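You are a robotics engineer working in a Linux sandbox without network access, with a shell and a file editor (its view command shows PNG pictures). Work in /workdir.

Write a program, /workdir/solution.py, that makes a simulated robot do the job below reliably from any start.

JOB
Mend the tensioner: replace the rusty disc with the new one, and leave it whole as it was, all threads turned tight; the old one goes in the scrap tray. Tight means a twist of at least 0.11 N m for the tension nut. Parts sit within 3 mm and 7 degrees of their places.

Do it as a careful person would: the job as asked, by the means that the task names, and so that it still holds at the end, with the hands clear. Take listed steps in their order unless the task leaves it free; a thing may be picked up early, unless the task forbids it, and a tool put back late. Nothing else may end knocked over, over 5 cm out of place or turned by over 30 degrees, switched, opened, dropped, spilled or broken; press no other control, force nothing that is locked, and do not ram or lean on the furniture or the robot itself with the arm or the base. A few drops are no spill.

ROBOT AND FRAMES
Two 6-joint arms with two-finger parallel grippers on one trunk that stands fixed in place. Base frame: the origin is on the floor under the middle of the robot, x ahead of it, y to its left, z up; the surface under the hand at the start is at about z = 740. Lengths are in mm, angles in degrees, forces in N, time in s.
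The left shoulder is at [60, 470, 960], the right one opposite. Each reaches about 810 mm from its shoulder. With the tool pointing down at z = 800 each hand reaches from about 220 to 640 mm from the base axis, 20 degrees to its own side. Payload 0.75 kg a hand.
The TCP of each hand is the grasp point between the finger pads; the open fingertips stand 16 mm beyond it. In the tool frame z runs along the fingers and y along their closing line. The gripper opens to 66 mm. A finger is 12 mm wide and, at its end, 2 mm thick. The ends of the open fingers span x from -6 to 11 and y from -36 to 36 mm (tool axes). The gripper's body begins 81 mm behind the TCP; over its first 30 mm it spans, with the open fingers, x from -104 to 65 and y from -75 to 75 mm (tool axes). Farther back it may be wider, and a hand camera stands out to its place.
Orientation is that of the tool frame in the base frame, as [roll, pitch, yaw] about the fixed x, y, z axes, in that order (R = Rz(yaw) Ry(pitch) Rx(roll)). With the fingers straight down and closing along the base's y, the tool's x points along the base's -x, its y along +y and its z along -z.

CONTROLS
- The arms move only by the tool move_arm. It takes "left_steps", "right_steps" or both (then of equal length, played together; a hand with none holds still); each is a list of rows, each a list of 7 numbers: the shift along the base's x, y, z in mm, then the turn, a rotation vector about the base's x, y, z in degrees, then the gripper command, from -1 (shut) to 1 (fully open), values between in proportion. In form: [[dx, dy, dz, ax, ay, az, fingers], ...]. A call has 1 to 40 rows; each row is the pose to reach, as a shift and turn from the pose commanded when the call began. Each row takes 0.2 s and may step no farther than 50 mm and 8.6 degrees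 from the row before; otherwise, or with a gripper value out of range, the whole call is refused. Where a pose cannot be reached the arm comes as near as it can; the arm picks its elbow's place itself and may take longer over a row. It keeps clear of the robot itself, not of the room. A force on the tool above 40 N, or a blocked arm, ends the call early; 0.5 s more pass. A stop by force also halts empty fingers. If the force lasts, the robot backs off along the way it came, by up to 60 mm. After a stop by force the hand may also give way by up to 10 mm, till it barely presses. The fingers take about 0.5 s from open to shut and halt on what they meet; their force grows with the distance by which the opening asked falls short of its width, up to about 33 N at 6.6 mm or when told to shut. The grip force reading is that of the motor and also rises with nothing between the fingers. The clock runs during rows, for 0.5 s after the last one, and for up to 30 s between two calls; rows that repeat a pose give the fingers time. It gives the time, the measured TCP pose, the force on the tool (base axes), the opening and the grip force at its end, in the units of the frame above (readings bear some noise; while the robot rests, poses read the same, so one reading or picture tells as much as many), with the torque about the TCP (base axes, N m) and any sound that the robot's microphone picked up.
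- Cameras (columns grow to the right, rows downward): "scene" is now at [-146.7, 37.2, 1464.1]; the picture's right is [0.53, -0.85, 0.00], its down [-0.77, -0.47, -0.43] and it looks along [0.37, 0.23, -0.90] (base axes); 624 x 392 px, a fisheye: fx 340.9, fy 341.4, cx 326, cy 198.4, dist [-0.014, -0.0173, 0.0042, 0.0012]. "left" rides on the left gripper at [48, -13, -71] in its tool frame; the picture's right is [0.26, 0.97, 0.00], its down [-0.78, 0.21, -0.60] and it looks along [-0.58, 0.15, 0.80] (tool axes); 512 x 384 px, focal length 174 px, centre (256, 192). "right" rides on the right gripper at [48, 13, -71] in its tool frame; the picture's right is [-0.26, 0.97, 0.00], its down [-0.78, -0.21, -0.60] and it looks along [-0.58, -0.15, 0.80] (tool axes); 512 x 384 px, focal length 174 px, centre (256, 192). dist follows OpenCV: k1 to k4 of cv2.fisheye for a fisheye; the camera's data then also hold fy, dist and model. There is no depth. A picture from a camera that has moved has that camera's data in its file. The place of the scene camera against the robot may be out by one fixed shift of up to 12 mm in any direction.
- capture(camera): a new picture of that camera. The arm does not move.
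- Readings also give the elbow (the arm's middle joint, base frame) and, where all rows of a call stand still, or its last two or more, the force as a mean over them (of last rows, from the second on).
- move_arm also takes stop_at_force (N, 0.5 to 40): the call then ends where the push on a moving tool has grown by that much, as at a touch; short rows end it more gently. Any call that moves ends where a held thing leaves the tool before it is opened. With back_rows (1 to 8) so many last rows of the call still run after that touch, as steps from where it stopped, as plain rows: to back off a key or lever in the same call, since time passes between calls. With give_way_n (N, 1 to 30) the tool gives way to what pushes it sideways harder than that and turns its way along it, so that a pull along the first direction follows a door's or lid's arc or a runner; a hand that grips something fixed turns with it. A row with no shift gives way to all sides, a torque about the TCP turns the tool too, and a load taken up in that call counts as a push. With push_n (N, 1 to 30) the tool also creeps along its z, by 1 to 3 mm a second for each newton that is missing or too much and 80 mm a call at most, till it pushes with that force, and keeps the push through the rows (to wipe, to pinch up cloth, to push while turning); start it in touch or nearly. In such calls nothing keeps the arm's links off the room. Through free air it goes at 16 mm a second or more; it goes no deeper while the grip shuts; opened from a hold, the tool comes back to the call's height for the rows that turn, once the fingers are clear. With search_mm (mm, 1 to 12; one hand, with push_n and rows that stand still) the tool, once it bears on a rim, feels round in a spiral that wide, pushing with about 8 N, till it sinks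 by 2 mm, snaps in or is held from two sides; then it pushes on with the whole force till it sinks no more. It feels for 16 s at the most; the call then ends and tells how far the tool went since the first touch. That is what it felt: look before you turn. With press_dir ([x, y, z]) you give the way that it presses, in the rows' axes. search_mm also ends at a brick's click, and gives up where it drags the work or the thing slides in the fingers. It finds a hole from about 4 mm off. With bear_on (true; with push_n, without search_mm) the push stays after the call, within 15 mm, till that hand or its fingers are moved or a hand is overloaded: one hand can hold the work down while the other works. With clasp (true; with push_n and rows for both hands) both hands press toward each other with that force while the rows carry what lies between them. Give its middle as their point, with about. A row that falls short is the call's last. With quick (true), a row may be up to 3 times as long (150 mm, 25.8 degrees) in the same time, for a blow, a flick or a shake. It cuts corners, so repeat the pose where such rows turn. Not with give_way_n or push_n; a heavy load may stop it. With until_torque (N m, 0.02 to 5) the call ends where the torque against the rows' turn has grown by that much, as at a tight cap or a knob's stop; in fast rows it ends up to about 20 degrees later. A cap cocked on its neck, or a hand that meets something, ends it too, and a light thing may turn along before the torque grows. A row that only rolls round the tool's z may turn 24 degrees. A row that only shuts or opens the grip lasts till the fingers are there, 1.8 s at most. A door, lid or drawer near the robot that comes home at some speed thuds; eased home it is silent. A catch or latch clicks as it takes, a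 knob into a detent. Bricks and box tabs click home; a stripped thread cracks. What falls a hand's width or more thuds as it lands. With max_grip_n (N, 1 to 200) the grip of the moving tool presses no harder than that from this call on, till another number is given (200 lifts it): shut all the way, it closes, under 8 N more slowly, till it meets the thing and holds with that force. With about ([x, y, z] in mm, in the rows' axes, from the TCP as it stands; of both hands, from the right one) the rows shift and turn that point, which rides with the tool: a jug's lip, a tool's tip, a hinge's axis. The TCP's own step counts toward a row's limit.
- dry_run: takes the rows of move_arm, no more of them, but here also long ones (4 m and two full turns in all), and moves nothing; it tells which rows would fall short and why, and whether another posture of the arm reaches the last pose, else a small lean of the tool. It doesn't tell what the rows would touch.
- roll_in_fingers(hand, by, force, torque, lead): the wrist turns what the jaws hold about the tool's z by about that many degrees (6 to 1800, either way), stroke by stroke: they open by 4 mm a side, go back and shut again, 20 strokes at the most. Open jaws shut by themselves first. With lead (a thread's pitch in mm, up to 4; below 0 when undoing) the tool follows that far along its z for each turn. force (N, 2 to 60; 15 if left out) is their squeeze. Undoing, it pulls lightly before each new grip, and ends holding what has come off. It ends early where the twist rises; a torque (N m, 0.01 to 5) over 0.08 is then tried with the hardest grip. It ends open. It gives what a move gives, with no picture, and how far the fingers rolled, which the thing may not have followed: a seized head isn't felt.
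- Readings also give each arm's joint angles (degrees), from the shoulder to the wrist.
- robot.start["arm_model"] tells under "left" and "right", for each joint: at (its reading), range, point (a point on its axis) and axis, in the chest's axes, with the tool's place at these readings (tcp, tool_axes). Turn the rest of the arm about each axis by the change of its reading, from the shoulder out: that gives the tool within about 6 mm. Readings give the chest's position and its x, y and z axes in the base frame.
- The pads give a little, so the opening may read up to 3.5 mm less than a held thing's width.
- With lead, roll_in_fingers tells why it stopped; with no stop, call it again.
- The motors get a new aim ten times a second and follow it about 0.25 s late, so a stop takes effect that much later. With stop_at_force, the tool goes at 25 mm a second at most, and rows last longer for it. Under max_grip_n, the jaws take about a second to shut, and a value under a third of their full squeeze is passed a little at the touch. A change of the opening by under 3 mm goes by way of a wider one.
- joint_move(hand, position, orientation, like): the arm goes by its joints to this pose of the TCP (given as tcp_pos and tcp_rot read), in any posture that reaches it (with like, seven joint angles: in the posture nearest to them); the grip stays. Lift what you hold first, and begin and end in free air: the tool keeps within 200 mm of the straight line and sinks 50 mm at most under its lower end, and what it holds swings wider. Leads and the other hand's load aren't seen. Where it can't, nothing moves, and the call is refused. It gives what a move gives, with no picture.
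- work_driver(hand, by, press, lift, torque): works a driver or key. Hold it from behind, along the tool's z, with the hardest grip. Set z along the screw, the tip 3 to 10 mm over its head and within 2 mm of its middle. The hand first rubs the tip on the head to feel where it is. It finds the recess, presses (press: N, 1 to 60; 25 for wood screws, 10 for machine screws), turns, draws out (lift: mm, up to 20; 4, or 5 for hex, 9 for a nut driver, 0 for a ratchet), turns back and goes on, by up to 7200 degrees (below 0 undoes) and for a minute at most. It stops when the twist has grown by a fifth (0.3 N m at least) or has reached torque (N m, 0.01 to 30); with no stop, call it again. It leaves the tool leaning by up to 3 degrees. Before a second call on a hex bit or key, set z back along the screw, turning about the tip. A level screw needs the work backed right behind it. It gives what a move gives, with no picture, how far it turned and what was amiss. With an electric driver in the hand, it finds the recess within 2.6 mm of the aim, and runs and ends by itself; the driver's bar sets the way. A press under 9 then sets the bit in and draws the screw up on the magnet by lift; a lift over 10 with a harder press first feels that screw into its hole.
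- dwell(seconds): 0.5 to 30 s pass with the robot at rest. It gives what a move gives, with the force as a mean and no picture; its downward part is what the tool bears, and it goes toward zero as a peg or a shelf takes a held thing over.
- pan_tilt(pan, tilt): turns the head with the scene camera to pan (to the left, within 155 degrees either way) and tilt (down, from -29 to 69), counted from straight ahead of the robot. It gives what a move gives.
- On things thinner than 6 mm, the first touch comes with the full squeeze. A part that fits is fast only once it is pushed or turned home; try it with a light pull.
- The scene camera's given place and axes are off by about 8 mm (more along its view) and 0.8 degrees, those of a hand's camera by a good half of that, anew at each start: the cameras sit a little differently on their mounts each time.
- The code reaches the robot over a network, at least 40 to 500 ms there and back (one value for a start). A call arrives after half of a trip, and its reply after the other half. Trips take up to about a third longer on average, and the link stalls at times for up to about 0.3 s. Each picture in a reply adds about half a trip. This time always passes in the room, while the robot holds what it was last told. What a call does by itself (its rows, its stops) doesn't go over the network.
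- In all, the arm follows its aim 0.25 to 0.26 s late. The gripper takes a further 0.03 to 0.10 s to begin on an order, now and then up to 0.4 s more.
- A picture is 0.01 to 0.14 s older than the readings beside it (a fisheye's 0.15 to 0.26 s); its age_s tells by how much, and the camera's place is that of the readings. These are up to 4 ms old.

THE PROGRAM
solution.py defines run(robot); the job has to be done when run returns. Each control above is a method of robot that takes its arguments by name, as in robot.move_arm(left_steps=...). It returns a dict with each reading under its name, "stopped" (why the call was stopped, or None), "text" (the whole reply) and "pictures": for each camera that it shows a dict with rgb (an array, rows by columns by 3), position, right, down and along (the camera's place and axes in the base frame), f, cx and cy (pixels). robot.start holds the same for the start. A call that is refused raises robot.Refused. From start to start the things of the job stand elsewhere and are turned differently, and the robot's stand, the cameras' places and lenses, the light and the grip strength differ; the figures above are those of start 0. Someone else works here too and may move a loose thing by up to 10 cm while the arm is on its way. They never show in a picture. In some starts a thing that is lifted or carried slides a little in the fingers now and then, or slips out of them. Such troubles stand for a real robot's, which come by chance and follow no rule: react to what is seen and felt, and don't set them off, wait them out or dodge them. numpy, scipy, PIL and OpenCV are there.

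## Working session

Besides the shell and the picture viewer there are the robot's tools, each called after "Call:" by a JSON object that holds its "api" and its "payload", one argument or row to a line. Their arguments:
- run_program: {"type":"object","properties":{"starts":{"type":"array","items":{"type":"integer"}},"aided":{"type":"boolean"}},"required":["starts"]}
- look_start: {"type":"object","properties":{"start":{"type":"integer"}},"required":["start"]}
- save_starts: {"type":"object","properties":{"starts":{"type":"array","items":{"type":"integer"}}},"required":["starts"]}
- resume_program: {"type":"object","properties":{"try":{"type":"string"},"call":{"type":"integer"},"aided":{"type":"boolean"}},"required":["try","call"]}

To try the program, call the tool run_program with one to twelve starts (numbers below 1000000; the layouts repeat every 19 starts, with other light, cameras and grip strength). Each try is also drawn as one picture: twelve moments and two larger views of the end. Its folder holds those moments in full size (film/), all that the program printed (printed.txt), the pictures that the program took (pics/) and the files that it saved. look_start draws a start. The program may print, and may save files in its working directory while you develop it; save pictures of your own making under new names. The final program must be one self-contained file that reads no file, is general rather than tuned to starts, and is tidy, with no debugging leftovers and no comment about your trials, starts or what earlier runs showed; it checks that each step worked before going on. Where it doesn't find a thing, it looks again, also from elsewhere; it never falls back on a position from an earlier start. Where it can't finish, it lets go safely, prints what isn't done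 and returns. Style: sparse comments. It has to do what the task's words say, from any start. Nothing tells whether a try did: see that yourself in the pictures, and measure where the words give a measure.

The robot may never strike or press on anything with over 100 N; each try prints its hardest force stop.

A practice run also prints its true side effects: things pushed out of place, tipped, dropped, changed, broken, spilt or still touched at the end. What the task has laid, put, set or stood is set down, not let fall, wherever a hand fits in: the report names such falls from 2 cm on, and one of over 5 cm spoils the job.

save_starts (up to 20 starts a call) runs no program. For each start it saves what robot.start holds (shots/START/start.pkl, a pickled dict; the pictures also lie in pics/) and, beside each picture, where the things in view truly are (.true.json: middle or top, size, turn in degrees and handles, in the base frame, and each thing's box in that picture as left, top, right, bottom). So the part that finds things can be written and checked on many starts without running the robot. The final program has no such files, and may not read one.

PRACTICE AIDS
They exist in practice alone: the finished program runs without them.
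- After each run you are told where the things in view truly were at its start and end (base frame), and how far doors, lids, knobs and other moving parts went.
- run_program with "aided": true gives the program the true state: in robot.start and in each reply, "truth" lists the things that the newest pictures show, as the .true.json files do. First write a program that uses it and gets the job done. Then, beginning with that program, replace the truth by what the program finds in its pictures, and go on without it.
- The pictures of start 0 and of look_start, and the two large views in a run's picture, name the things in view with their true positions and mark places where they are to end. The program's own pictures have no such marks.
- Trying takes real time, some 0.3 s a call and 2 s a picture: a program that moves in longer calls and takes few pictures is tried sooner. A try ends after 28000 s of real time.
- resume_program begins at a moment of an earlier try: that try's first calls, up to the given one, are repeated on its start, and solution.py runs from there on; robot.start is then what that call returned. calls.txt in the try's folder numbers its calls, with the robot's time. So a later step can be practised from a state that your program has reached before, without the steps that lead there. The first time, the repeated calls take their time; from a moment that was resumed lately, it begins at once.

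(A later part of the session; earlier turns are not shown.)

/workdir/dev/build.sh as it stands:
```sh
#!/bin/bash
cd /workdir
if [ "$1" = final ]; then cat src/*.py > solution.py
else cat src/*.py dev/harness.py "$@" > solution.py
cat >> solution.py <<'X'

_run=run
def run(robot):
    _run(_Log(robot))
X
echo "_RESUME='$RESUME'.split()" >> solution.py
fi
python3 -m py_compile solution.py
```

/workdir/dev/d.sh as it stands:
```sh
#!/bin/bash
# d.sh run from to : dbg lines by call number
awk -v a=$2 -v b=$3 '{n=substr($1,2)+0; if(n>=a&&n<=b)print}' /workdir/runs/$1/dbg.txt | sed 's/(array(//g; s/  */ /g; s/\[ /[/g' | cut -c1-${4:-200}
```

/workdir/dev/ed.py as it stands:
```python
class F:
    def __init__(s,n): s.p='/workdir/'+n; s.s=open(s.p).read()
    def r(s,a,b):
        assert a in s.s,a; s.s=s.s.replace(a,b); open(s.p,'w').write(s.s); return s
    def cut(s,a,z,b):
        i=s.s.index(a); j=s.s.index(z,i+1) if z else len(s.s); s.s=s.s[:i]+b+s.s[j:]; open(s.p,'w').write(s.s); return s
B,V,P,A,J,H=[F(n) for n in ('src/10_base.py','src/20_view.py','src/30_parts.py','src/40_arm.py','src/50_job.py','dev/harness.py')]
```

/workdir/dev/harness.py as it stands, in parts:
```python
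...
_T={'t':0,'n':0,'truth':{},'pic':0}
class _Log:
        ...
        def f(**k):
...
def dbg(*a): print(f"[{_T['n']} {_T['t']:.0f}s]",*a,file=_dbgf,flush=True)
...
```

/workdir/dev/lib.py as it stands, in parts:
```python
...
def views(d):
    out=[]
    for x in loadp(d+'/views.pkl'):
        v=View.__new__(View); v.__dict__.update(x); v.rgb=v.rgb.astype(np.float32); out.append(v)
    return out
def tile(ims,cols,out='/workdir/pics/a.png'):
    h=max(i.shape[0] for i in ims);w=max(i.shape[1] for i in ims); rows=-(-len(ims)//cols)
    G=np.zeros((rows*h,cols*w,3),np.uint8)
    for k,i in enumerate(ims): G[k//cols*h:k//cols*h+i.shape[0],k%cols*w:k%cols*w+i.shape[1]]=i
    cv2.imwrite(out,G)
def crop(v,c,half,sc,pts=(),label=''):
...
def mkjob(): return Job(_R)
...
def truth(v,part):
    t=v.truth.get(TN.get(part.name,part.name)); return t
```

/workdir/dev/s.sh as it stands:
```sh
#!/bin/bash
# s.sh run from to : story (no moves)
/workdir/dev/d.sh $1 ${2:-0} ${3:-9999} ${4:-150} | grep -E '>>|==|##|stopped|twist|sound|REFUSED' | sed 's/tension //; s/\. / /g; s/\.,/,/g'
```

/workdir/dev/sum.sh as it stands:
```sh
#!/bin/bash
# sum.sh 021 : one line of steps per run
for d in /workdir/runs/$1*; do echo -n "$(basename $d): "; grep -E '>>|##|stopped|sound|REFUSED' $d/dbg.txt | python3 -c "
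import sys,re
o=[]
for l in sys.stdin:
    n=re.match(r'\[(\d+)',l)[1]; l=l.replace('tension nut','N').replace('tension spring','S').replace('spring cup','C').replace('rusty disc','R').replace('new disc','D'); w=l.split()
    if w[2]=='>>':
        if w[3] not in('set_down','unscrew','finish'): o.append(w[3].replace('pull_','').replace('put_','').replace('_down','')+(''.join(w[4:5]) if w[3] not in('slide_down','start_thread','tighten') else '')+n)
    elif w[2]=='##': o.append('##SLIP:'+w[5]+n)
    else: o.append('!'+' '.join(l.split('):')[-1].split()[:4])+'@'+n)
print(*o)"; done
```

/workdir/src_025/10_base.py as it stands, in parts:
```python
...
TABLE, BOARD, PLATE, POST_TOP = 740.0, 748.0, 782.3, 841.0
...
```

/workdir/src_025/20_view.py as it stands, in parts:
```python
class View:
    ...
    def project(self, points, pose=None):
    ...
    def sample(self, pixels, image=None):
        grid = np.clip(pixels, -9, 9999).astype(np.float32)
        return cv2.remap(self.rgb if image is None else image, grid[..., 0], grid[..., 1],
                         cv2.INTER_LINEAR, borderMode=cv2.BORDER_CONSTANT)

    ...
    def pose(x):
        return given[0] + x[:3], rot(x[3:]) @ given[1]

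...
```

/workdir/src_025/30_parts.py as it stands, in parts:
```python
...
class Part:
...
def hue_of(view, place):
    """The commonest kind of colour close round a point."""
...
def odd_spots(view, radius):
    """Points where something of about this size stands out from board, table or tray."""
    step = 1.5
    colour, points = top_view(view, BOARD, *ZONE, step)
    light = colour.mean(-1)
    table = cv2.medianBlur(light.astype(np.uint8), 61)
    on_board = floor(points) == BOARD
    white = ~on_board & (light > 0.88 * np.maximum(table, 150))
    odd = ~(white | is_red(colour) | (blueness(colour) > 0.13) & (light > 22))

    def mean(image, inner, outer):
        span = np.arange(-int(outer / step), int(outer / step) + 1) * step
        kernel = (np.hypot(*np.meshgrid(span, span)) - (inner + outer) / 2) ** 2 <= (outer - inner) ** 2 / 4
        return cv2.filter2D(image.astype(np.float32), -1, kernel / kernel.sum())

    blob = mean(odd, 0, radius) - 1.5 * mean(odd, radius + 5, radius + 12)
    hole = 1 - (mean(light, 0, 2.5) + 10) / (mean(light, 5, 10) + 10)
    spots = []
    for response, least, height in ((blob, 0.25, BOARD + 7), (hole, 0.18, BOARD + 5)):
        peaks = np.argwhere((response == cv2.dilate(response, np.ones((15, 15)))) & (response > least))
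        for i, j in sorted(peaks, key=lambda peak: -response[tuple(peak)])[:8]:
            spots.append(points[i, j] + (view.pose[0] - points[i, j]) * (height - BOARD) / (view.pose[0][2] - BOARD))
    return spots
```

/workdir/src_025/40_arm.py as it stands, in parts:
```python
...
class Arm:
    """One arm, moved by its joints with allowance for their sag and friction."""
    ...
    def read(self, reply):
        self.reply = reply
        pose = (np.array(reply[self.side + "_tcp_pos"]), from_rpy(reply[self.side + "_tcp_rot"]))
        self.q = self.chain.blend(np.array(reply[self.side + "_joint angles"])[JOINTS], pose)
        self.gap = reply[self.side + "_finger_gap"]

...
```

View /workdir/pics/a.png

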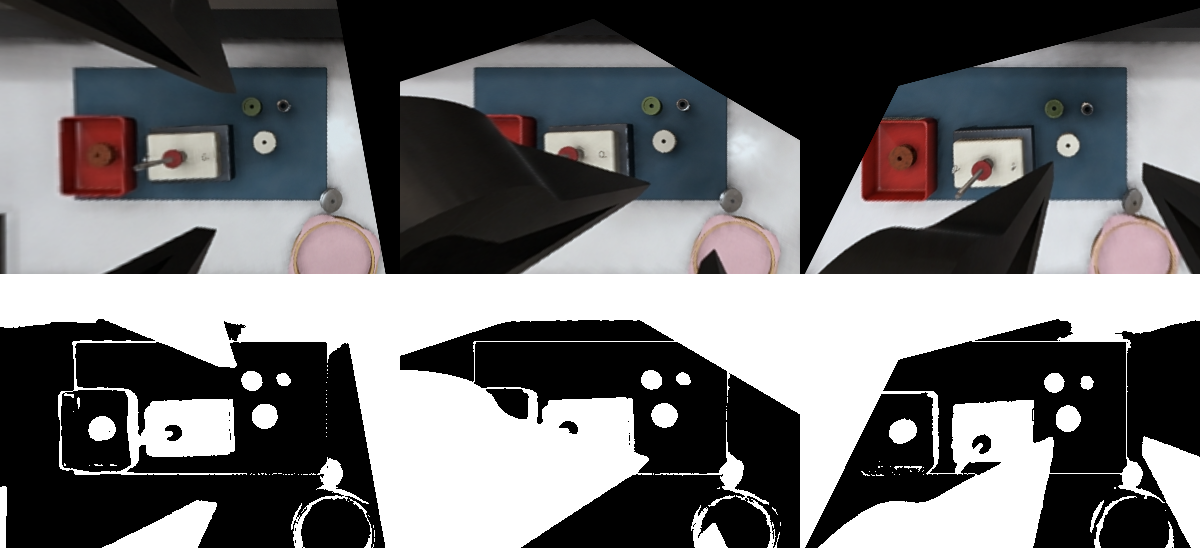

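```bash
cd /workdir; python3 dev/mkset.py 024 025 026 | tail -1; (python3 dev/tsearch.py 0 | tail -8) & (python3 dev/tsearch.py 1 | tail -8); wait; python3 - <<'E'
exec(open('dev/ed.py').read())
P.cut('''    hole = 1 - (mean(light, 0, 2.5)''',None,'''    hole = 1 - (mean(light, 0, 2.5) + 10) / (cv2.morphologyEx(light, cv2.MORPH_CLOSE, np.ones((7, 7))) + 10)
    shown = cv2.erode(view.sample(view.project(points), 255 - view.mask), np.ones((7, 7))) > 0
    spots = []
    for response, least, height in ((blob * shown, 0.25, BOARD + 7), (hole * shown, 0.18, BOARD + 5)):
        for _ in range(10):
            _, peak, _, (j, i) = cv2.minMaxLoc(response)
            if peak < least:
                break
            cv2.circle(response, (j, i), 10, 0, -1)
            spots.append(points[i, j] + (view.pose[0] - points[i, j]) * (height - BOARD) / (view.pose[0][2] - BOARD))
    return spots


''')
P.r('''(cv2.morphologyEx(light, cv2.MORPH_CLOSE, np.ones((7, 7))) + 10)''','''(mean(light, 5, 10) + 10)''')
E
echo NEW; (python3 dev/tsearch.py 0 | tail -12) & (python3 dev/tsearch.py 1 | tail -12); wait
```

```text
600 {('tension nut', np.False_, np.True_): 79, ('new disc', np.True_, np.False_): 87, ('tension spring', np.False_, np.True_): 79, ('tension spring', np.False_, np.False_): 63, ('spring cup', np.False_, np.True_): 79, ('rusty disc', np.False_, np.True_): 34, ('new disc', np.True_, np.True_): 24, ('new disc', np.False_, np.True_): 61, ('rusty disc', np.False_, np.False_): 59, ('tension nut', np.False_, np.False_): 66, ('spring cup', np.False_, np.False_): 36, ('new disc', np.False_, np.False_): 47, ('rusty disc', np.True_, np.True_): 1, ('rusty disc', np.True_, np.False_): 2}
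024_start34 96 new disc [  1.22 114.62 752.22] [0.04 0.03 1.  ] 0.74 1.00
42 views 1 false {('new disc', True): (9, 11), ('tension nut', False): (7, 7), ('new disc', False): (16, 16), ('tension spring', False): (3, 3)}
43 views 0 false {('new disc', True): (10, 12), ('tension nut', False): (8, 8), ('new disc', False): (11, 11), ('tension spring', False): (5, 5)}
NEW
42 views 0 false {('new disc', True): (11, 11), ('tension nut', False): (7, 7), ('new disc', False): (16, 16), ('tension spring', False): (3, 3)}
43 views 0 false {('new disc', True): (12, 12), ('tension nut', False): (8, 8), ('new disc', False): (11, 11), ('tension spring', False): (5, 5)}
```

```bash
cd /workdir; cat > dev/drop.py <<'E'

# ---- fault injection (dev only): layout -> (part, step, share of the way)
_DROPS={(340,-10):('tension nut','park',0.55),(290,-110):('tension spring','park',0.6),(340,-60):('spring cup','park',0.6),(440,40):('rusty disc','scrap',0.5),
        (490,90):('new disc','put_on',0.5),(440,-60):('spring cup','put_on',0.5),(340,40):('tension spring','put_on',0.5),(390,40):('tension nut','put_on',0.5)}
for _n in ('park','scrap','put_on','pick','pull_off'):
    def _mk(n,f):
        def g(s,*a): _T['step']=n; return f(s,*a)
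        return g
    setattr(Job,_n,_mk(_n,getattr(Job,_n)))
_send=Arm.send
def _send2(s,commands,openings=None,**k):
    j=_T.get('job'); b=_T['truth'].get('service board')
    if j and j.held and b and not _T.get('dropped') and len(commands)>13 and openings is None:
        d=_DROPS.get((int(round(b['centre'][0]+30,-1)),int(round(b['centre'][1],-1))))
        if d and d[:2]==(j.held.name,_T['step']):
            _T['dropped']=1; i=int(len(commands)*d[2]); openings=[0]*len(commands); openings[i:i+3]=[2*j.held.radius+10]*3
            dbg('## DROP injected',d)
    return _send(s,commands,openings,**k)
Arm.send=_send2
E
dev/build.sh dev/drop.py
```

```text
(no output)
```

Call:
{"api": "run_program", "payload": {
  "starts": [114,115,116,118,119,127,129,130],
  "aided": true
}}

```text
start 114: the program ran to its end; ended at 679 s after 389 calls; force stops 0; side effects: none; picture: runs/027_start114/film.png
truly, at the start (base frame, mm): disc middle [288.0, 174.0, 753.0], turned 158.0 degrees; spring cup middle [340.0, -10.0, 814.0], turned -90.0 degrees; tension nut middle [340.0, -10.0, 843.0], turned -90.0 degrees; rusty disc middle [340.0, -10.0, 803.0], turned -90.0 degrees; scrap top [340.0, -145.0, 752.0], turned -90.0 degrees; tensioner block middle [340.0, -10.0, 795.0], turned -90.0 degrees; service board middle [310.0, -10.0, 744.0], turned -90.0 degrees; embroidery hoop middle [504.0, 189.0, 744.0], turned -20.0 degrees; scrap tray middle [340.0, -145.0, 759.0], turned -90.0 degrees; lint roller middle [460.0, 410.0, 766.0], turned -85.0 degrees; tensioner leaflet middle [630.0, -85.0, 873.0], turned -90.0 degrees; sponge middle [550.0, 360.0, 756.0]; embroidery hoop middle [673.0, 202.0, 744.0], turned 40.0 degrees
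truly, at the end (base frame, mm): disc middle [337.0, -15.0, 803.0], turned -142.0 degrees; spring cup middle [337.0, -15.0, 814.0], turned -91.0 degrees; tension spring middle [337.0, -15.0, 826.0], turned 9.0 degrees; tension nut middle [337.0, -14.0, 843.0], turned -158.0 degrees; rusty disc middle [340.0, -145.0, 757.0], turned -79.0 degrees; scrap top [339.0, -145.0, 752.0], turned -90.0 degrees; lint roller middle [460.0, 410.0, 766.0], turned -85.0 degrees; sponge middle [550.0, 360.0, 756.0]; scrap tray middle [339.0, -145.0, 759.0], turned -90.0 degrees; embroidery hoop middle [504.0, 189.0, 744.0], turned -20.0 degrees; linen square middle [593.0, -523.0, 753.0], its own corners [[459.0, -390.0, 753.0], [467.0, -647.0, 759.0], [710.0, -648.0, 753.0], [704.0, -392.0, 759.0]], 100% lying open; wool pressing mat middle [590.0, -520.0, 746.0], turned -90.0 degrees; folded fabric middle [670.0, 440.0, 748.0], turned -87.0 degrees
The tensioner is mended, its nut tight at 0.19 N m, the rusty disc in the tray.

start 115: the program ran to its end; ended at 544 s after 217 calls; force stops 0; side effects: none; picture: runs/027_start115/film.png
truly, at the start (base frame, mm): disc middle [212.0, -50.0, 753.0], turned 152.0 degrees; spring cup middle [290.0, -110.0, 814.0], turned -90.0 degrees; tension nut middle [290.0, -110.0, 843.0], turned -90.0 degrees; rusty disc middle [290.0, -110.0, 803.0], turned -90.0 degrees; scrap top [290.0, -245.0, 752.0], turned -90.0 degrees; tensioner block middle [290.0, -110.0, 795.0], turned -90.0 degrees; service board middle [260.0, -110.0, 744.0], turned -90.0 degrees; embroidery hoop middle [454.0, 89.0, 744.0], turned -20.0 degrees; scrap tray middle [290.0, -245.0, 759.0], turned -90.0 degrees; tensioner leaflet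 middle [580.0, -185.0, 873.0], turned -90.0 degrees; lint roller middle [410.0, 310.0, 766.0], turned -85.0 degrees; sponge middle [500.0, 260.0, 756.0]; embroidery hoop middle [623.0, 102.0, 744.0], turned 40.0 degrees
truly, at the end (base frame, mm): disc middle [290.0, -111.0, 803.0], turned 30.0 degrees; spring cup middle [290.0, -111.0, 814.0], turned -88.0 degrees; tension spring middle [299.0, -218.0, 761.0], turned -106.0 degrees; tension nut middle [291.0, -1.0, 756.0], turned 170.0 degrees; rusty disc middle [295.0, -243.0, 757.0], turned -107.0 degrees; scrap top [291.0, -244.0, 752.0], turned -90.0 degrees; lint roller middle [410.0, 310.0, 766.0], turned -85.0 degrees; scrap tray middle [291.0, -244.0, 759.0], turned -90.0 degrees; sponge middle [500.0, 260.0, 756.0]; tensioner leaflet middle [580.0, -185.0, 873.0], turned -90.0 degrees; tensioner block middle [289.0, -111.0, 795.0], turned -89.0 degrees; folded fabric middle [620.0, 340.0, 748.0], turned -87.0 degrees; service board middle [260.0, -110.0, 744.0], turned -90.0 degrees; linen square middle [543.0, -623.0, 753.0], its own corners [[409.0, -490.0, 753.0], [417.0, -747.0, 759.0], [660.0, -748.0, 753.0], [654.0, -492.0, 759.0]], 100% lying open; wool pressing mat middle [540.0, -620.0, 746.0], turned -90.0 degrees; embroidery hoop middle [454.0, 89.0, 744.0], turned -20.0 degrees
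Stopped: the tension spring is not to be seen. Not done: put on the tension spring; put on the tension nut; tighten the nut.

start 116: the program ran to its end; ended at 600 s after 241 calls; force stops 0; side effects: none; picture: runs/027_start116/film.png
truly, at the start (base frame, mm): disc middle [419.0, 26.0, 750.0], turned -169.0 degrees; spring cup middle [340.0, -60.0, 814.0], turned -90.0 degrees; tension nut middle [340.0, -60.0, 843.0], turned -90.0 degrees; rusty disc middle [340.0, -60.0, 803.0], turned -90.0 degrees; scrap top [340.0, -195.0, 752.0], turned -90.0 degrees; tensioner block middle [340.0, -60.0, 795.0], turned -90.0 degrees; scrap tray middle [340.0, -195.0, 759.0], turned -90.0 degrees; service board middle [310.0, -60.0, 744.0], turned -90.0 degrees; embroidery hoop middle [504.0, 139.0, 744.0], turned -20.0 degrees; tensioner leaflet middle [630.0, -135.0, 873.0], turned -90.0 degrees; lint roller middle [460.0, 360.0, 766.0], turned -85.0 degrees; sponge middle [550.0, 310.0, 756.0]; embroidery hoop middle [673.0, 152.0, 744.0], turned 40.0 degrees
truly, at the end (base frame, mm): disc middle [340.0, -59.0, 803.0], turned 165.0 degrees; tension spring middle [259.0, 8.0, 757.0], turned -79.0 degrees; tension nut middle [247.0, 88.0, 756.0], turned 139.0 degrees; rusty disc middle [339.0, -193.0, 768.0], turned -73.0 degrees; scrap top [340.0, -195.0, 752.0], turned -90.0 degrees; lint roller middle [460.0, 360.0, 766.0], turned -85.0 degrees; scrap tray middle [340.0, -195.0, 759.0], turned -90.0 degrees; sponge middle [550.0, 310.0, 756.0]; linen square middle [593.0, -573.0, 753.0], its own corners [[459.0, -440.0, 753.0], [467.0, -697.0, 759.0], [710.0, -698.0, 753.0], [704.0, -442.0, 759.0]], 100% lying open; wool pressing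 mat middle [590.0, -570.0, 746.0], turned -90.0 degrees; embroidery hoop middle [504.0, 139.0, 744.0], turned -20.0 degrees; tensioner block middle [340.0, -60.0, 795.0], turned -90.0 degrees; folded fabric middle [670.0, 390.0, 748.0], turned -87.0 degrees; service board middle [310.0, -60.0, 744.0], turned -90.0 degrees; tensioner leaflet middle [630.0, -135.0, 873.0], turned -90.0 degrees
Stopped: the spring cup is not to be seen. Not done: put on the spring cup; put on the tension spring; put on the tension nut; tighten the nut.

start 118: the program ran to its end; ended at 614 s after 352 calls; force stops 0; side effects: none; picture: runs/027_start118/film.png
truly, at the start (base frame, mm): disc middle [424.0, 198.0, 753.0], turned -46.0 degrees; spring cup middle [440.0, 40.0, 814.0], turned -90.0 degrees; tension spring middle [440.0, 40.0, 826.0], turned -90.0 degrees; tension nut middle [440.0, 40.0, 843.0], turned -90.0 degrees; rusty disc middle [440.0, 40.0, 803.0], turned -90.0 degrees; scrap top [440.0, -95.0, 752.0], turned -90.0 degrees; tensioner block middle [440.0, 40.0, 795.0], turned -90.0 degrees; service board middle [410.0, 40.0, 744.0], turned -90.0 degrees; scrap tray middle [440.0, -95.0, 759.0], turned -90.0 degrees; embroidery hoop middle [604.0, 239.0, 744.0], turned -20.0 degrees; lint roller middle [560.0, 460.0, 766.0], turned -85.0 degrees; sponge middle [650.0, 410.0, 756.0]
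truly, at the end (base frame, mm): disc middle [439.0, 42.0, 803.0], turned -59.0 degrees; spring cup middle [439.0, 42.0, 814.0], turned -91.0 degrees; tension nut middle [439.0, 42.0, 843.0], turned 125.0 degrees; rusty disc middle [441.0, -96.0, 757.0], turned -64.0 degrees; scrap top [440.0, -95.0, 752.0], turned -90.0 degrees; lint roller middle [560.0, 460.0, 766.0], turned -85.0 degrees; sponge middle [650.0, 410.0, 756.0]; embroidery hoop middle [604.0, 239.0, 744.0], turned -20.0 degrees; scrap tray middle [440.0, -95.0, 759.0], turned -90.0 degrees
The tensioner is mended, its nut tight at 0.20 N m, the rusty disc in the tray.

start 119: the program ran to its end; ended at 725 s after 363 calls; force stops 0; side effects: none; picture: runs/027_start119/film.png
truly, at the start (base frame, mm): disc middle [406.0, 158.0, 753.0], turned -179.0 degrees; spring cup middle [490.0, 90.0, 814.0], turned -90.0 degrees; tension nut middle [490.0, 90.0, 843.0], turned -90.0 degrees; rusty disc middle [490.0, 90.0, 803.0], turned -90.0 degrees; scrap top [490.0, -45.0, 752.0], turned -90.0 degrees; scrap tray middle [490.0, -45.0, 759.0], turned -90.0 degrees; tensioner block middle [490.0, 90.0, 795.0], turned -90.0 degrees; service board middle [460.0, 90.0, 744.0], turned -90.0 degrees
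truly, at the end (base frame, mm): disc middle [488.0, 90.0, 803.0], turned 149.0 degrees; spring cup middle [488.0, 90.0, 814.0], turned -97.0 degrees; tension nut middle [488.0, 90.0, 843.0], turned -126.0 degrees; rusty disc middle [490.0, -43.0, 757.0], turned -101.0 degrees; scrap top [490.0, -45.0, 752.0], turned -90.0 degrees; lint roller middle [610.0, 510.0, 766.0], turned -85.0 degrees; tensioner block middle [488.0, 90.0, 795.0], turned -95.0 degrees; service board middle [460.0, 90.0, 744.0], turned -90.0 degrees; embroidery hoop middle [654.0, 289.0, 744.0], turned -20.0 degrees
The tensioner is mended, its nut tight at 0.19 N m, the rusty disc in the tray.

start 127: the program ran to its end; ended at 712 s after 365 calls; force stops 0; side effects: none; picture: runs/027_start127/film.png
truly, at the start (base frame, mm): disc middle [361.0, -54.0, 753.0], turned -164.0 degrees; tension nut middle [440.0, -60.0, 843.0], turned -90.0 degrees; scrap top [463.0, 100.0, 752.0], turned 127.0 degrees; scrap tray middle [463.0, 100.0, 759.0], turned 127.0 degrees; tensioner block middle [440.0, -60.0, 795.0], turned -90.0 degrees; service board middle [410.0, -60.0, 744.0], turned -90.0 degrees; embroidery hoop middle [604.0, 139.0, 744.0], turned -20.0 degrees; lint roller middle [560.0, 360.0, 766.0], turned -85.0 degrees
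truly, at the end (base frame, mm): spring cup middle [432.0, -65.0, 814.0], turned -92.0 degrees; tension nut middle [433.0, -65.0, 843.0], turned -144.0 degrees; rusty disc middle [465.0, 99.0, 757.0], turned -60.0 degrees; scrap top [463.0, 100.0, 752.0], turned 127.0 degrees; lint roller middle [560.0, 360.0, 766.0], turned -85.0 degrees; scrap tray middle [463.0, 100.0, 759.0], turned 127.0 degrees; sponge middle [650.0, 310.0, 756.0]; tensioner block middle [433.0, -65.0, 795.0], turned -87.0 degrees; service board middle [410.0, -60.0, 744.0], turned -90.0 degrees
The tensioner is mended, its nut tight at 0.20 N m, the rusty disc in the tray.

start 129: the program ran to its end; ended at 625 s after 345 calls; force stops 0; side effects: none; picture: runs/027_start129/film.png
truly, at the start (base frame, mm): disc middle [413.0, 147.0, 752.0], turned -38.0 degrees; spring cup middle [340.0, 40.0, 814.0], turned -90.0 degrees; tension spring middle [340.0, 40.0, 826.0], turned -90.0 degrees; tension nut middle [340.0, 40.0, 843.0], turned -90.0 degrees; rusty disc middle [340.0, 40.0, 803.0], turned -90.0 degrees; scrap top [340.0, -95.0, 752.0], turned -90.0 degrees; scrap tray middle [340.0, -95.0, 759.0], turned -90.0 degrees; embroidery hoop middle [504.0, 239.0, 744.0], turned -20.0 degrees; tensioner block middle [340.0, 40.0, 795.0], turned -90.0 degrees; service board middle [310.0, 40.0, 744.0], turned -90.0 degrees; lint roller middle [460.0, 460.0, 766.0], turned -85.0 degrees; tensioner leaflet middle [630.0, -35.0, 873.0], turned -90.0 degrees; sponge middle [550.0, 410.0, 756.0]; embroidery hoop middle [673.0, 253.0, 744.0], turned 40.0 degrees
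truly, at the end (base frame, mm): disc middle [341.0, 40.0, 803.0], turned -88.0 degrees; spring cup middle [341.0, 40.0, 814.0], turned -90.0 degrees; tension nut middle [340.0, 41.0, 843.0], turned 2.0 degrees; rusty disc middle [341.0, -95.0, 757.0], turned -96.0 degrees; scrap top [340.0, -95.0, 752.0], turned -90.0 degrees; lint roller middle [460.0, 460.0, 766.0], turned -85.0 degrees; sponge middle [550.0, 410.0, 756.0]; embroidery hoop middle [504.0, 239.0, 744.0], turned -20.0 degrees; linen square middle [593.0, -473.0, 753.0], its own corners [[459.0, -340.0, 753.0], [467.0, -597.0, 759.0], [710.0, -598.0, 753.0], [704.0, -342.0, 759.0]], 100% lying open; wool pressing mat middle [590.0, -470.0, 746.0], turned -90.0 degrees; scrap tray middle [340.0, -95.0, 759.0], turned -90.0 degrees; folded fabric middle [670.0, 490.0, 748.0], turned -87.0 degrees; tensioner block middle [340.0, 41.0, 795.0], turned -90.0 degrees
The tensioner is mended, its nut tight at 0.19 N m, the rusty disc in the tray.

start 130: the program ran to its end; ended at 585 s after 319 calls; force stops 0; side effects: none; picture: runs/027_start130/film.png
truly, at the start (base frame, mm): disc middle [426.0, 169.0, 753.0], turned -64.0 degrees; spring cup middle [390.0, 40.0, 814.0], turned -90.0 degrees; tension spring middle [390.0, 40.0, 826.0], turned -90.0 degrees; tension nut middle [390.0, 40.0, 843.0], turned -90.0 degrees; rusty disc middle [390.0, 40.0, 803.0], turned -90.0 degrees; scrap top [390.0, -95.0, 752.0], turned -90.0 degrees; scrap tray middle [390.0, -95.0, 759.0], turned -90.0 degrees; tensioner block middle [390.0, 40.0, 795.0], turned -90.0 degrees; service board middle [360.0, 40.0, 744.0], turned -90.0 degrees; embroidery hoop middle [554.0, 239.0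, 744.0], turned -20.0 degrees; tensioner leaflet middle [680.0, -35.0, 873.0], turned -90.0 degrees; lint roller middle [510.0, 460.0, 766.0], turned -85.0 degrees
truly, at the end (base frame, mm): disc middle [390.0, 41.0, 803.0], turned -78.0 degrees; spring cup middle [390.0, 41.0, 814.0], turned -91.0 degrees; tension nut middle [390.0, 42.0, 843.0], turned -152.0 degrees; rusty disc middle [389.0, -93.0, 757.0], turned -86.0 degrees; scrap top [390.0, -95.0, 752.0], turned -90.0 degrees; lint roller middle [510.0, 460.0, 766.0], turned -85.0 degrees; sponge middle [600.0, 410.0, 756.0]; embroidery hoop middle [554.0, 239.0, 744.0], turned -20.0 degrees; scrap tray middle [390.0, -95.0, 759.0], turned -90.0 degrees; linen square middle [643.0, -473.0, 753.0], its own corners [[509.0, -340.0, 753.0], [517.0, -597.0, 759.0], [760.0, -598.0, 753.0], [754.0, -342.0, 759.0]], 100% lying open; wool pressing mat middle [640.0, -470.0, 746.0], turned -90.0 degrees; tensioner block middle [390.0, 42.0, 795.0], turned -91.0 degrees
The tensioner is mended, its nut tight at 0.24 N m, the rusty disc in the tray.
```

```bash
cd /workdir; dev/sum.sh 027 | cut -c1-330; for d in runs/027*; do echo $d; grep -A14 "DROP" $d/dbg.txt | grep -E "##|== (see|on_post)" | head -4| cut -c1-170; done
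```

```text
027_start114: offN9 parkN65 ##SLIP:('N',65 ##SLIP:park66 locateN69 offS73 parkS83 offC90 parkC98 offR107 scrapR118 pickD125 parkD141 pickD148 onD160 slide166 pickC173 onC181 slide190 pickS196 onS218 slide226 pickN235 parkN247 pickN254 onN266 start_thread278 tighten282 snug316 snug344 snug372
027_start115: offN9 parkN52 offS59 parkS69 ##SLIP:('S',69 ##SLIP:park70 locateS73 offC77 parkC86 offR93 scrapR103 pickD112 onD122 slide129 pickC136 onC144 slide150 pickS156 locateS161
027_start116: offN9 parkN55 offS64 parkS72 offC81 parkC89 ##SLIP:('C',89 ##SLIP:park90 locateC93 offR97 scrapR106 ##SLIP:set_down115 locateR118 pickD124 onD152 parkD154 pickD161 onD171 slide177 locateC186
027_start118: offN9 parkN56 offS65 parkS73 offC80 parkC88 offR95 scrapR105 parkR105 pickR112 scrapR125 ##SLIP:('R',125 ##SLIP:scrap126 locateR129 pickR135 scrapR147 pickD154 onD166 slide174 pickC180 onC189 slide194 pickS200 onS211 slide217 pickN222 onN231 start_thread235 tighten239 snug273 snug299 snug326
027_start119: offN9 parkN72 offS81 parkS89 offC96 parkC108 offR115 scrapR127 pickD134 onD144 ##SLIP:('D',144 ##SLIP:put_on145 locateD148 pickD151 onD159 slide164 pickC170 onC179 slide189 pickS195 onS210 slide219 pickN225 onN234 start_thread241 tighten245 snug286 snug310 snug334
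027_start127: offN9 parkN64 offS73 parkS83 offC90 parkC98 offR106 scrapR118 parkR118 pickR127 scrapR140 pickD149 onD161 slide168 pickC174 onC188 ##SLIP:('C',188 ##SLIP:put_on189 locateC192 pickC198 onC209 slide217 pickS222 onS232 slide240 pickN246 onN255 start_thread262 tighten266 snug295 snug321 snug347
027_start129: offN9 parkN56 offS63 parkS73 offC80 parkC91 offR98 scrapR111 pickD118 onD130 slide138 pickC144 onC152 slide159 pickS165 onS174 ##SLIP:('S',174 ##SLIP:put_on175 locateS177 pickS181 onS191 slide202 locateN207 pickN213 onN224 start_thread232 tighten236 snug271 snug298 snug328
027_start130: offN9 parkN57 offS64 parkS74 offC81 parkC90 offR97 scrapR106 pickD113 onD121 slide125 pickC131 onC139 slide145 pickS151 onS160 slide165 pickN170 onN179 ##SLIP:('N',179 ##SLIP:put_on180 locateN183 tighten185 snug187 ##SLIP:tighten190 locateN193 pickN197 onN207 start_thread216 tighten220 snug252 snug278 snug304
runs/027_start114
[65 128s] ## DROP injected ('tension nut', 'park', 0.55)
[66 135s] ## SLIP in park tension nut check_grip gap 0.4 [(array([-48., 142., 756.]), -169.0, 0)]
[71 142s] == on_post tension nut False  (array([-48., 142., 756.]), -169.0, 0) 0.23
[73 146s] == see tension nut True err [0.4 0.8 0.2] tilt 0/0 0.73
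runs/027_start115
[69 158s] ## DROP injected ('tension spring', 'park', 0.6)
[70 163s] ## SLIP in park tension spring check_grip gap 0.3 [(array([   2., -128.,  761.]), -102.0, 0)]
[75 172s] == on_post tension spring False  (array([   2., -128.,  761.]), -102.0, 0) 0.00
[77 176s] == see tension nut True err [ 1.   1.8 -0. ] tilt 0/0 0.85
runs/027_start116
[89 209s] ## DROP injected ('spring cup', 'park', 0.6)
[90 214s] ## SLIP in park spring cup check_grip gap 0.0 [(array([   2., -129.,  758.]), -100.0, 0)]
[95 223s] == on_post spring cup False  (array([   2., -129.,  758.]), -100.0, 0) 0.00
[97 227s] == see spring cup True err [ 1.1 -1.8 -4.2] tilt 0/0 0.94
runs/027_start118
[125 242s] ## DROP injected ('rusty disc', 'scrap', 0.5)
[126 246s] ## SLIP in scrap rusty disc check_grip gap 0.1 [(array([ -89., -111.,  753.]), -104.0, 0)]
[133 262s] == on_post rusty disc False  (array([ -89., -111.,  753.]), -104.0, 0) 0.00
[135 266s] == see spring cup True err [ 0.1  0.6 -0.3] tilt 0/0 0.68
runs/027_start119
[144 312s] ## DROP injected ('new disc', 'put_on', 0.5)
[145 318s] ## SLIP in put_on new disc check_grip gap 0.0 [(array([-58.,  48., 753.]), 163.0, 0)]
[149 322s] == on_post new disc False  (array([-58.,  48., 753.]), 163.0, 0) 0.00
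[151 327s] == see tension spring True err [0.8 1.  0. ] tilt 0/0 0.86
runs/027_start127
[188 385s] ## DROP injected ('spring cup', 'put_on', 0.5)
[189 391s] ## SLIP in put_on spring cup check_grip gap 0.0 [(array([-83.,  78., 754.]), -79.0, 0)]
[194 397s] == on_post spring cup False  (array([-83.,  78., 754.]), -79.0, 0) 0.00
[196 401s] == see tension spring True err [ 1.3 -1.5 -0.3] tilt 0/0 0.68
runs/027_start129
[174 331s] ## DROP injected ('tension spring', 'put_on', 0.5)
[175 336s] ## SLIP in put_on tension spring check_grip gap 0.0 [(array([-39., 112., 757.]), -84.0, 0)]
[179 341s] == on_post tension spring False  (array([-39., 112., 757.]), -84.0, 0) 0.00
[181 345s] == see tension nut False (array([-77., 111., 756.]), -162.0, 0) 0.07
runs/027_start130
[179 343s] ## DROP injected ('tension nut', 'put_on', 0.5)
[180 348s] ## SLIP in put_on tension nut check_grip gap 0.0 [(array([-89., -49., 756.]), 132.0, 0)]
[185 355s] == on_post tension nut True err [88.5 49.2 86.4] tilt 0/0 (array([-89., -49., 756.]), 132.0, 0) 0.37
[190 362s] == on_post tension nut False  (array([-89., -49., 756.]), 132.0, 0) 0.13
```

```bash
cd /workdir; dev/s.sh 027_start115 73 165 | grep -E "spring T|spring F|>>" | cut -c1-120; dev/s.sh 027_start116 118 156 | grep -E "disc|>>" | cut -c1-120;  dev/s.sh 027_start114 235 256 | cut -c1-120; cat > /tmp/t.py <<'E'
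exec(open('/workdir/dev/lib.py').read())
j=mkjob(); ims=[]
for v in views('runs/027_start115'):
    if v.n in (77,105,159,161,163,165):
        t=truth(v,j.spring); ims.append(crop(v,v.project(t[0]),45,3,label=f'{v.n} {v.side} '+hue_of(v,t[0])))
for v in views('runs/027_start130'):
    if v.n in (185,190): ims.append(crop(v,v.project(np.array([0,0,843.])),45,3,label=f'{v.n} {v.side}'))
tile(ims,4)
import re
S=[float(l.split()[-1]) for d in glob.glob('runs/02[5-7]*') for l in open(d+'/dbg.txt') if 'on_post tension nut True' in l]
print(len(S),np.sort(S)[:12])
E
python3 /tmp/t.py
```

```text
[73 168s] >> locate spring
[75 172s] == on_post spring False [2, -128, 761.]), -102.0, 0) 0.00
[77 176s] == see spring True err [2.2 -4 -5 ] tilt 0/0 0.50
[77 176s] >> pull_off spring cup
[86 194s] >> park spring cup
[88 200s] >> set_down spring cup
[93 209s] >> pull_off rusty disc
[103 229s] >> scrap rusty disc
[105 234s] >> set_down rusty disc
[112 251s] >> pick new disc
[122 271s] >> put_on new disc
[129 289s] >> slide_down new disc
[136 303s] >> pick spring cup
[144 317s] >> put_on spring cup
[150 330s] >> slide_down spring cup
[156 341s] >> pick spring
[159 349s] == see spring False [9, -108, 761.]), -106.0, 0) 0.39
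[161 354s] == see spring False [9, -108, 761.]), -106.0, 0) 0.73
[161 354s] >> locate spring
[163 360s] == on_post spring False [9, -108, 761.]), -106.0, 0) 0.00
[165 365s] == see spring False [9, -108, 761.]), -106.0, 0) 0.58
[118 273s] >> locate rusty disc
[120 277s] == on_post rusty disc False [-1, -133, 768.]), -73.0, 0) 0.00
[122 282s] == see rusty disc False [-1, -133, 768.]), -73.0, 0) 0.60
[124 290s] == see rusty disc True err [9.9 -3.4 -15.3] tilt 0/0 0.69
[124 290s] >> pick new disc
[127 300s] == see new disc True err [0.5 -0.9 0.9] tilt 19/20 0.79
[139 320s] == see new disc True err [0.4 -2 1.4] tilt 18/20 0.79
[149 336s] == see new disc True err [0.3 -2 1.4] tilt 19/20 0.72
[152 341s] == in_hand new disc [3.91 -0.22 14.62] off 24.4 err [-0.1 -1.1 1.7] tilt 21/21 0.77
[152 341s] >> put_on new disc
[154 347s] == in_hand new disc [3.91 -0.22 14.62] off 24.4 err [0.9 0.4 0.5] tilt 1/1 0.00
[154 347s] >> park new disc
[156 353s] == in_hand new disc [3.91 -0.22 14.62] off 24.4 err [-1.1 -0.8 -0.2] tilt 5/4 0.00
[156 353s] >> set_down new disc
[235 424s] == on_post spring True err [-0.2 -1.1 0 ] tilt 0/0 [0, 0, 826.]), 10.0, 0) 0.00
[235 424s] >> pick nut
[241 439s] == see nut True err [-0.1 -0.2 0.1] tilt 0/0 0.96
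[244 442s] == see nut True err [-0 -0.1 -0.3] tilt 0/0 0.89
[247 446s] == in_hand nut [1.02 0.02 9.61] off 0.2 err [-0.9 -0.1 0.5] tilt 0/0 0.91
[247 446s] >> park nut
[249 452s] == in_hand nut [1.02 0.02 9.61] off 0.2 err [-0.5 1.7 0.8] tilt 0/0 0.00
[249 452s] >> set_down nut
[254 461s] == see nut True err [-0.8 1 -0.1] tilt 0/0 0.96
[254 461s] >> pick nut
539 [0.37 0.5  0.5  0.55 0.55 0.56 0.58 0.58 0.59 0.59 0.59 0.59]
```

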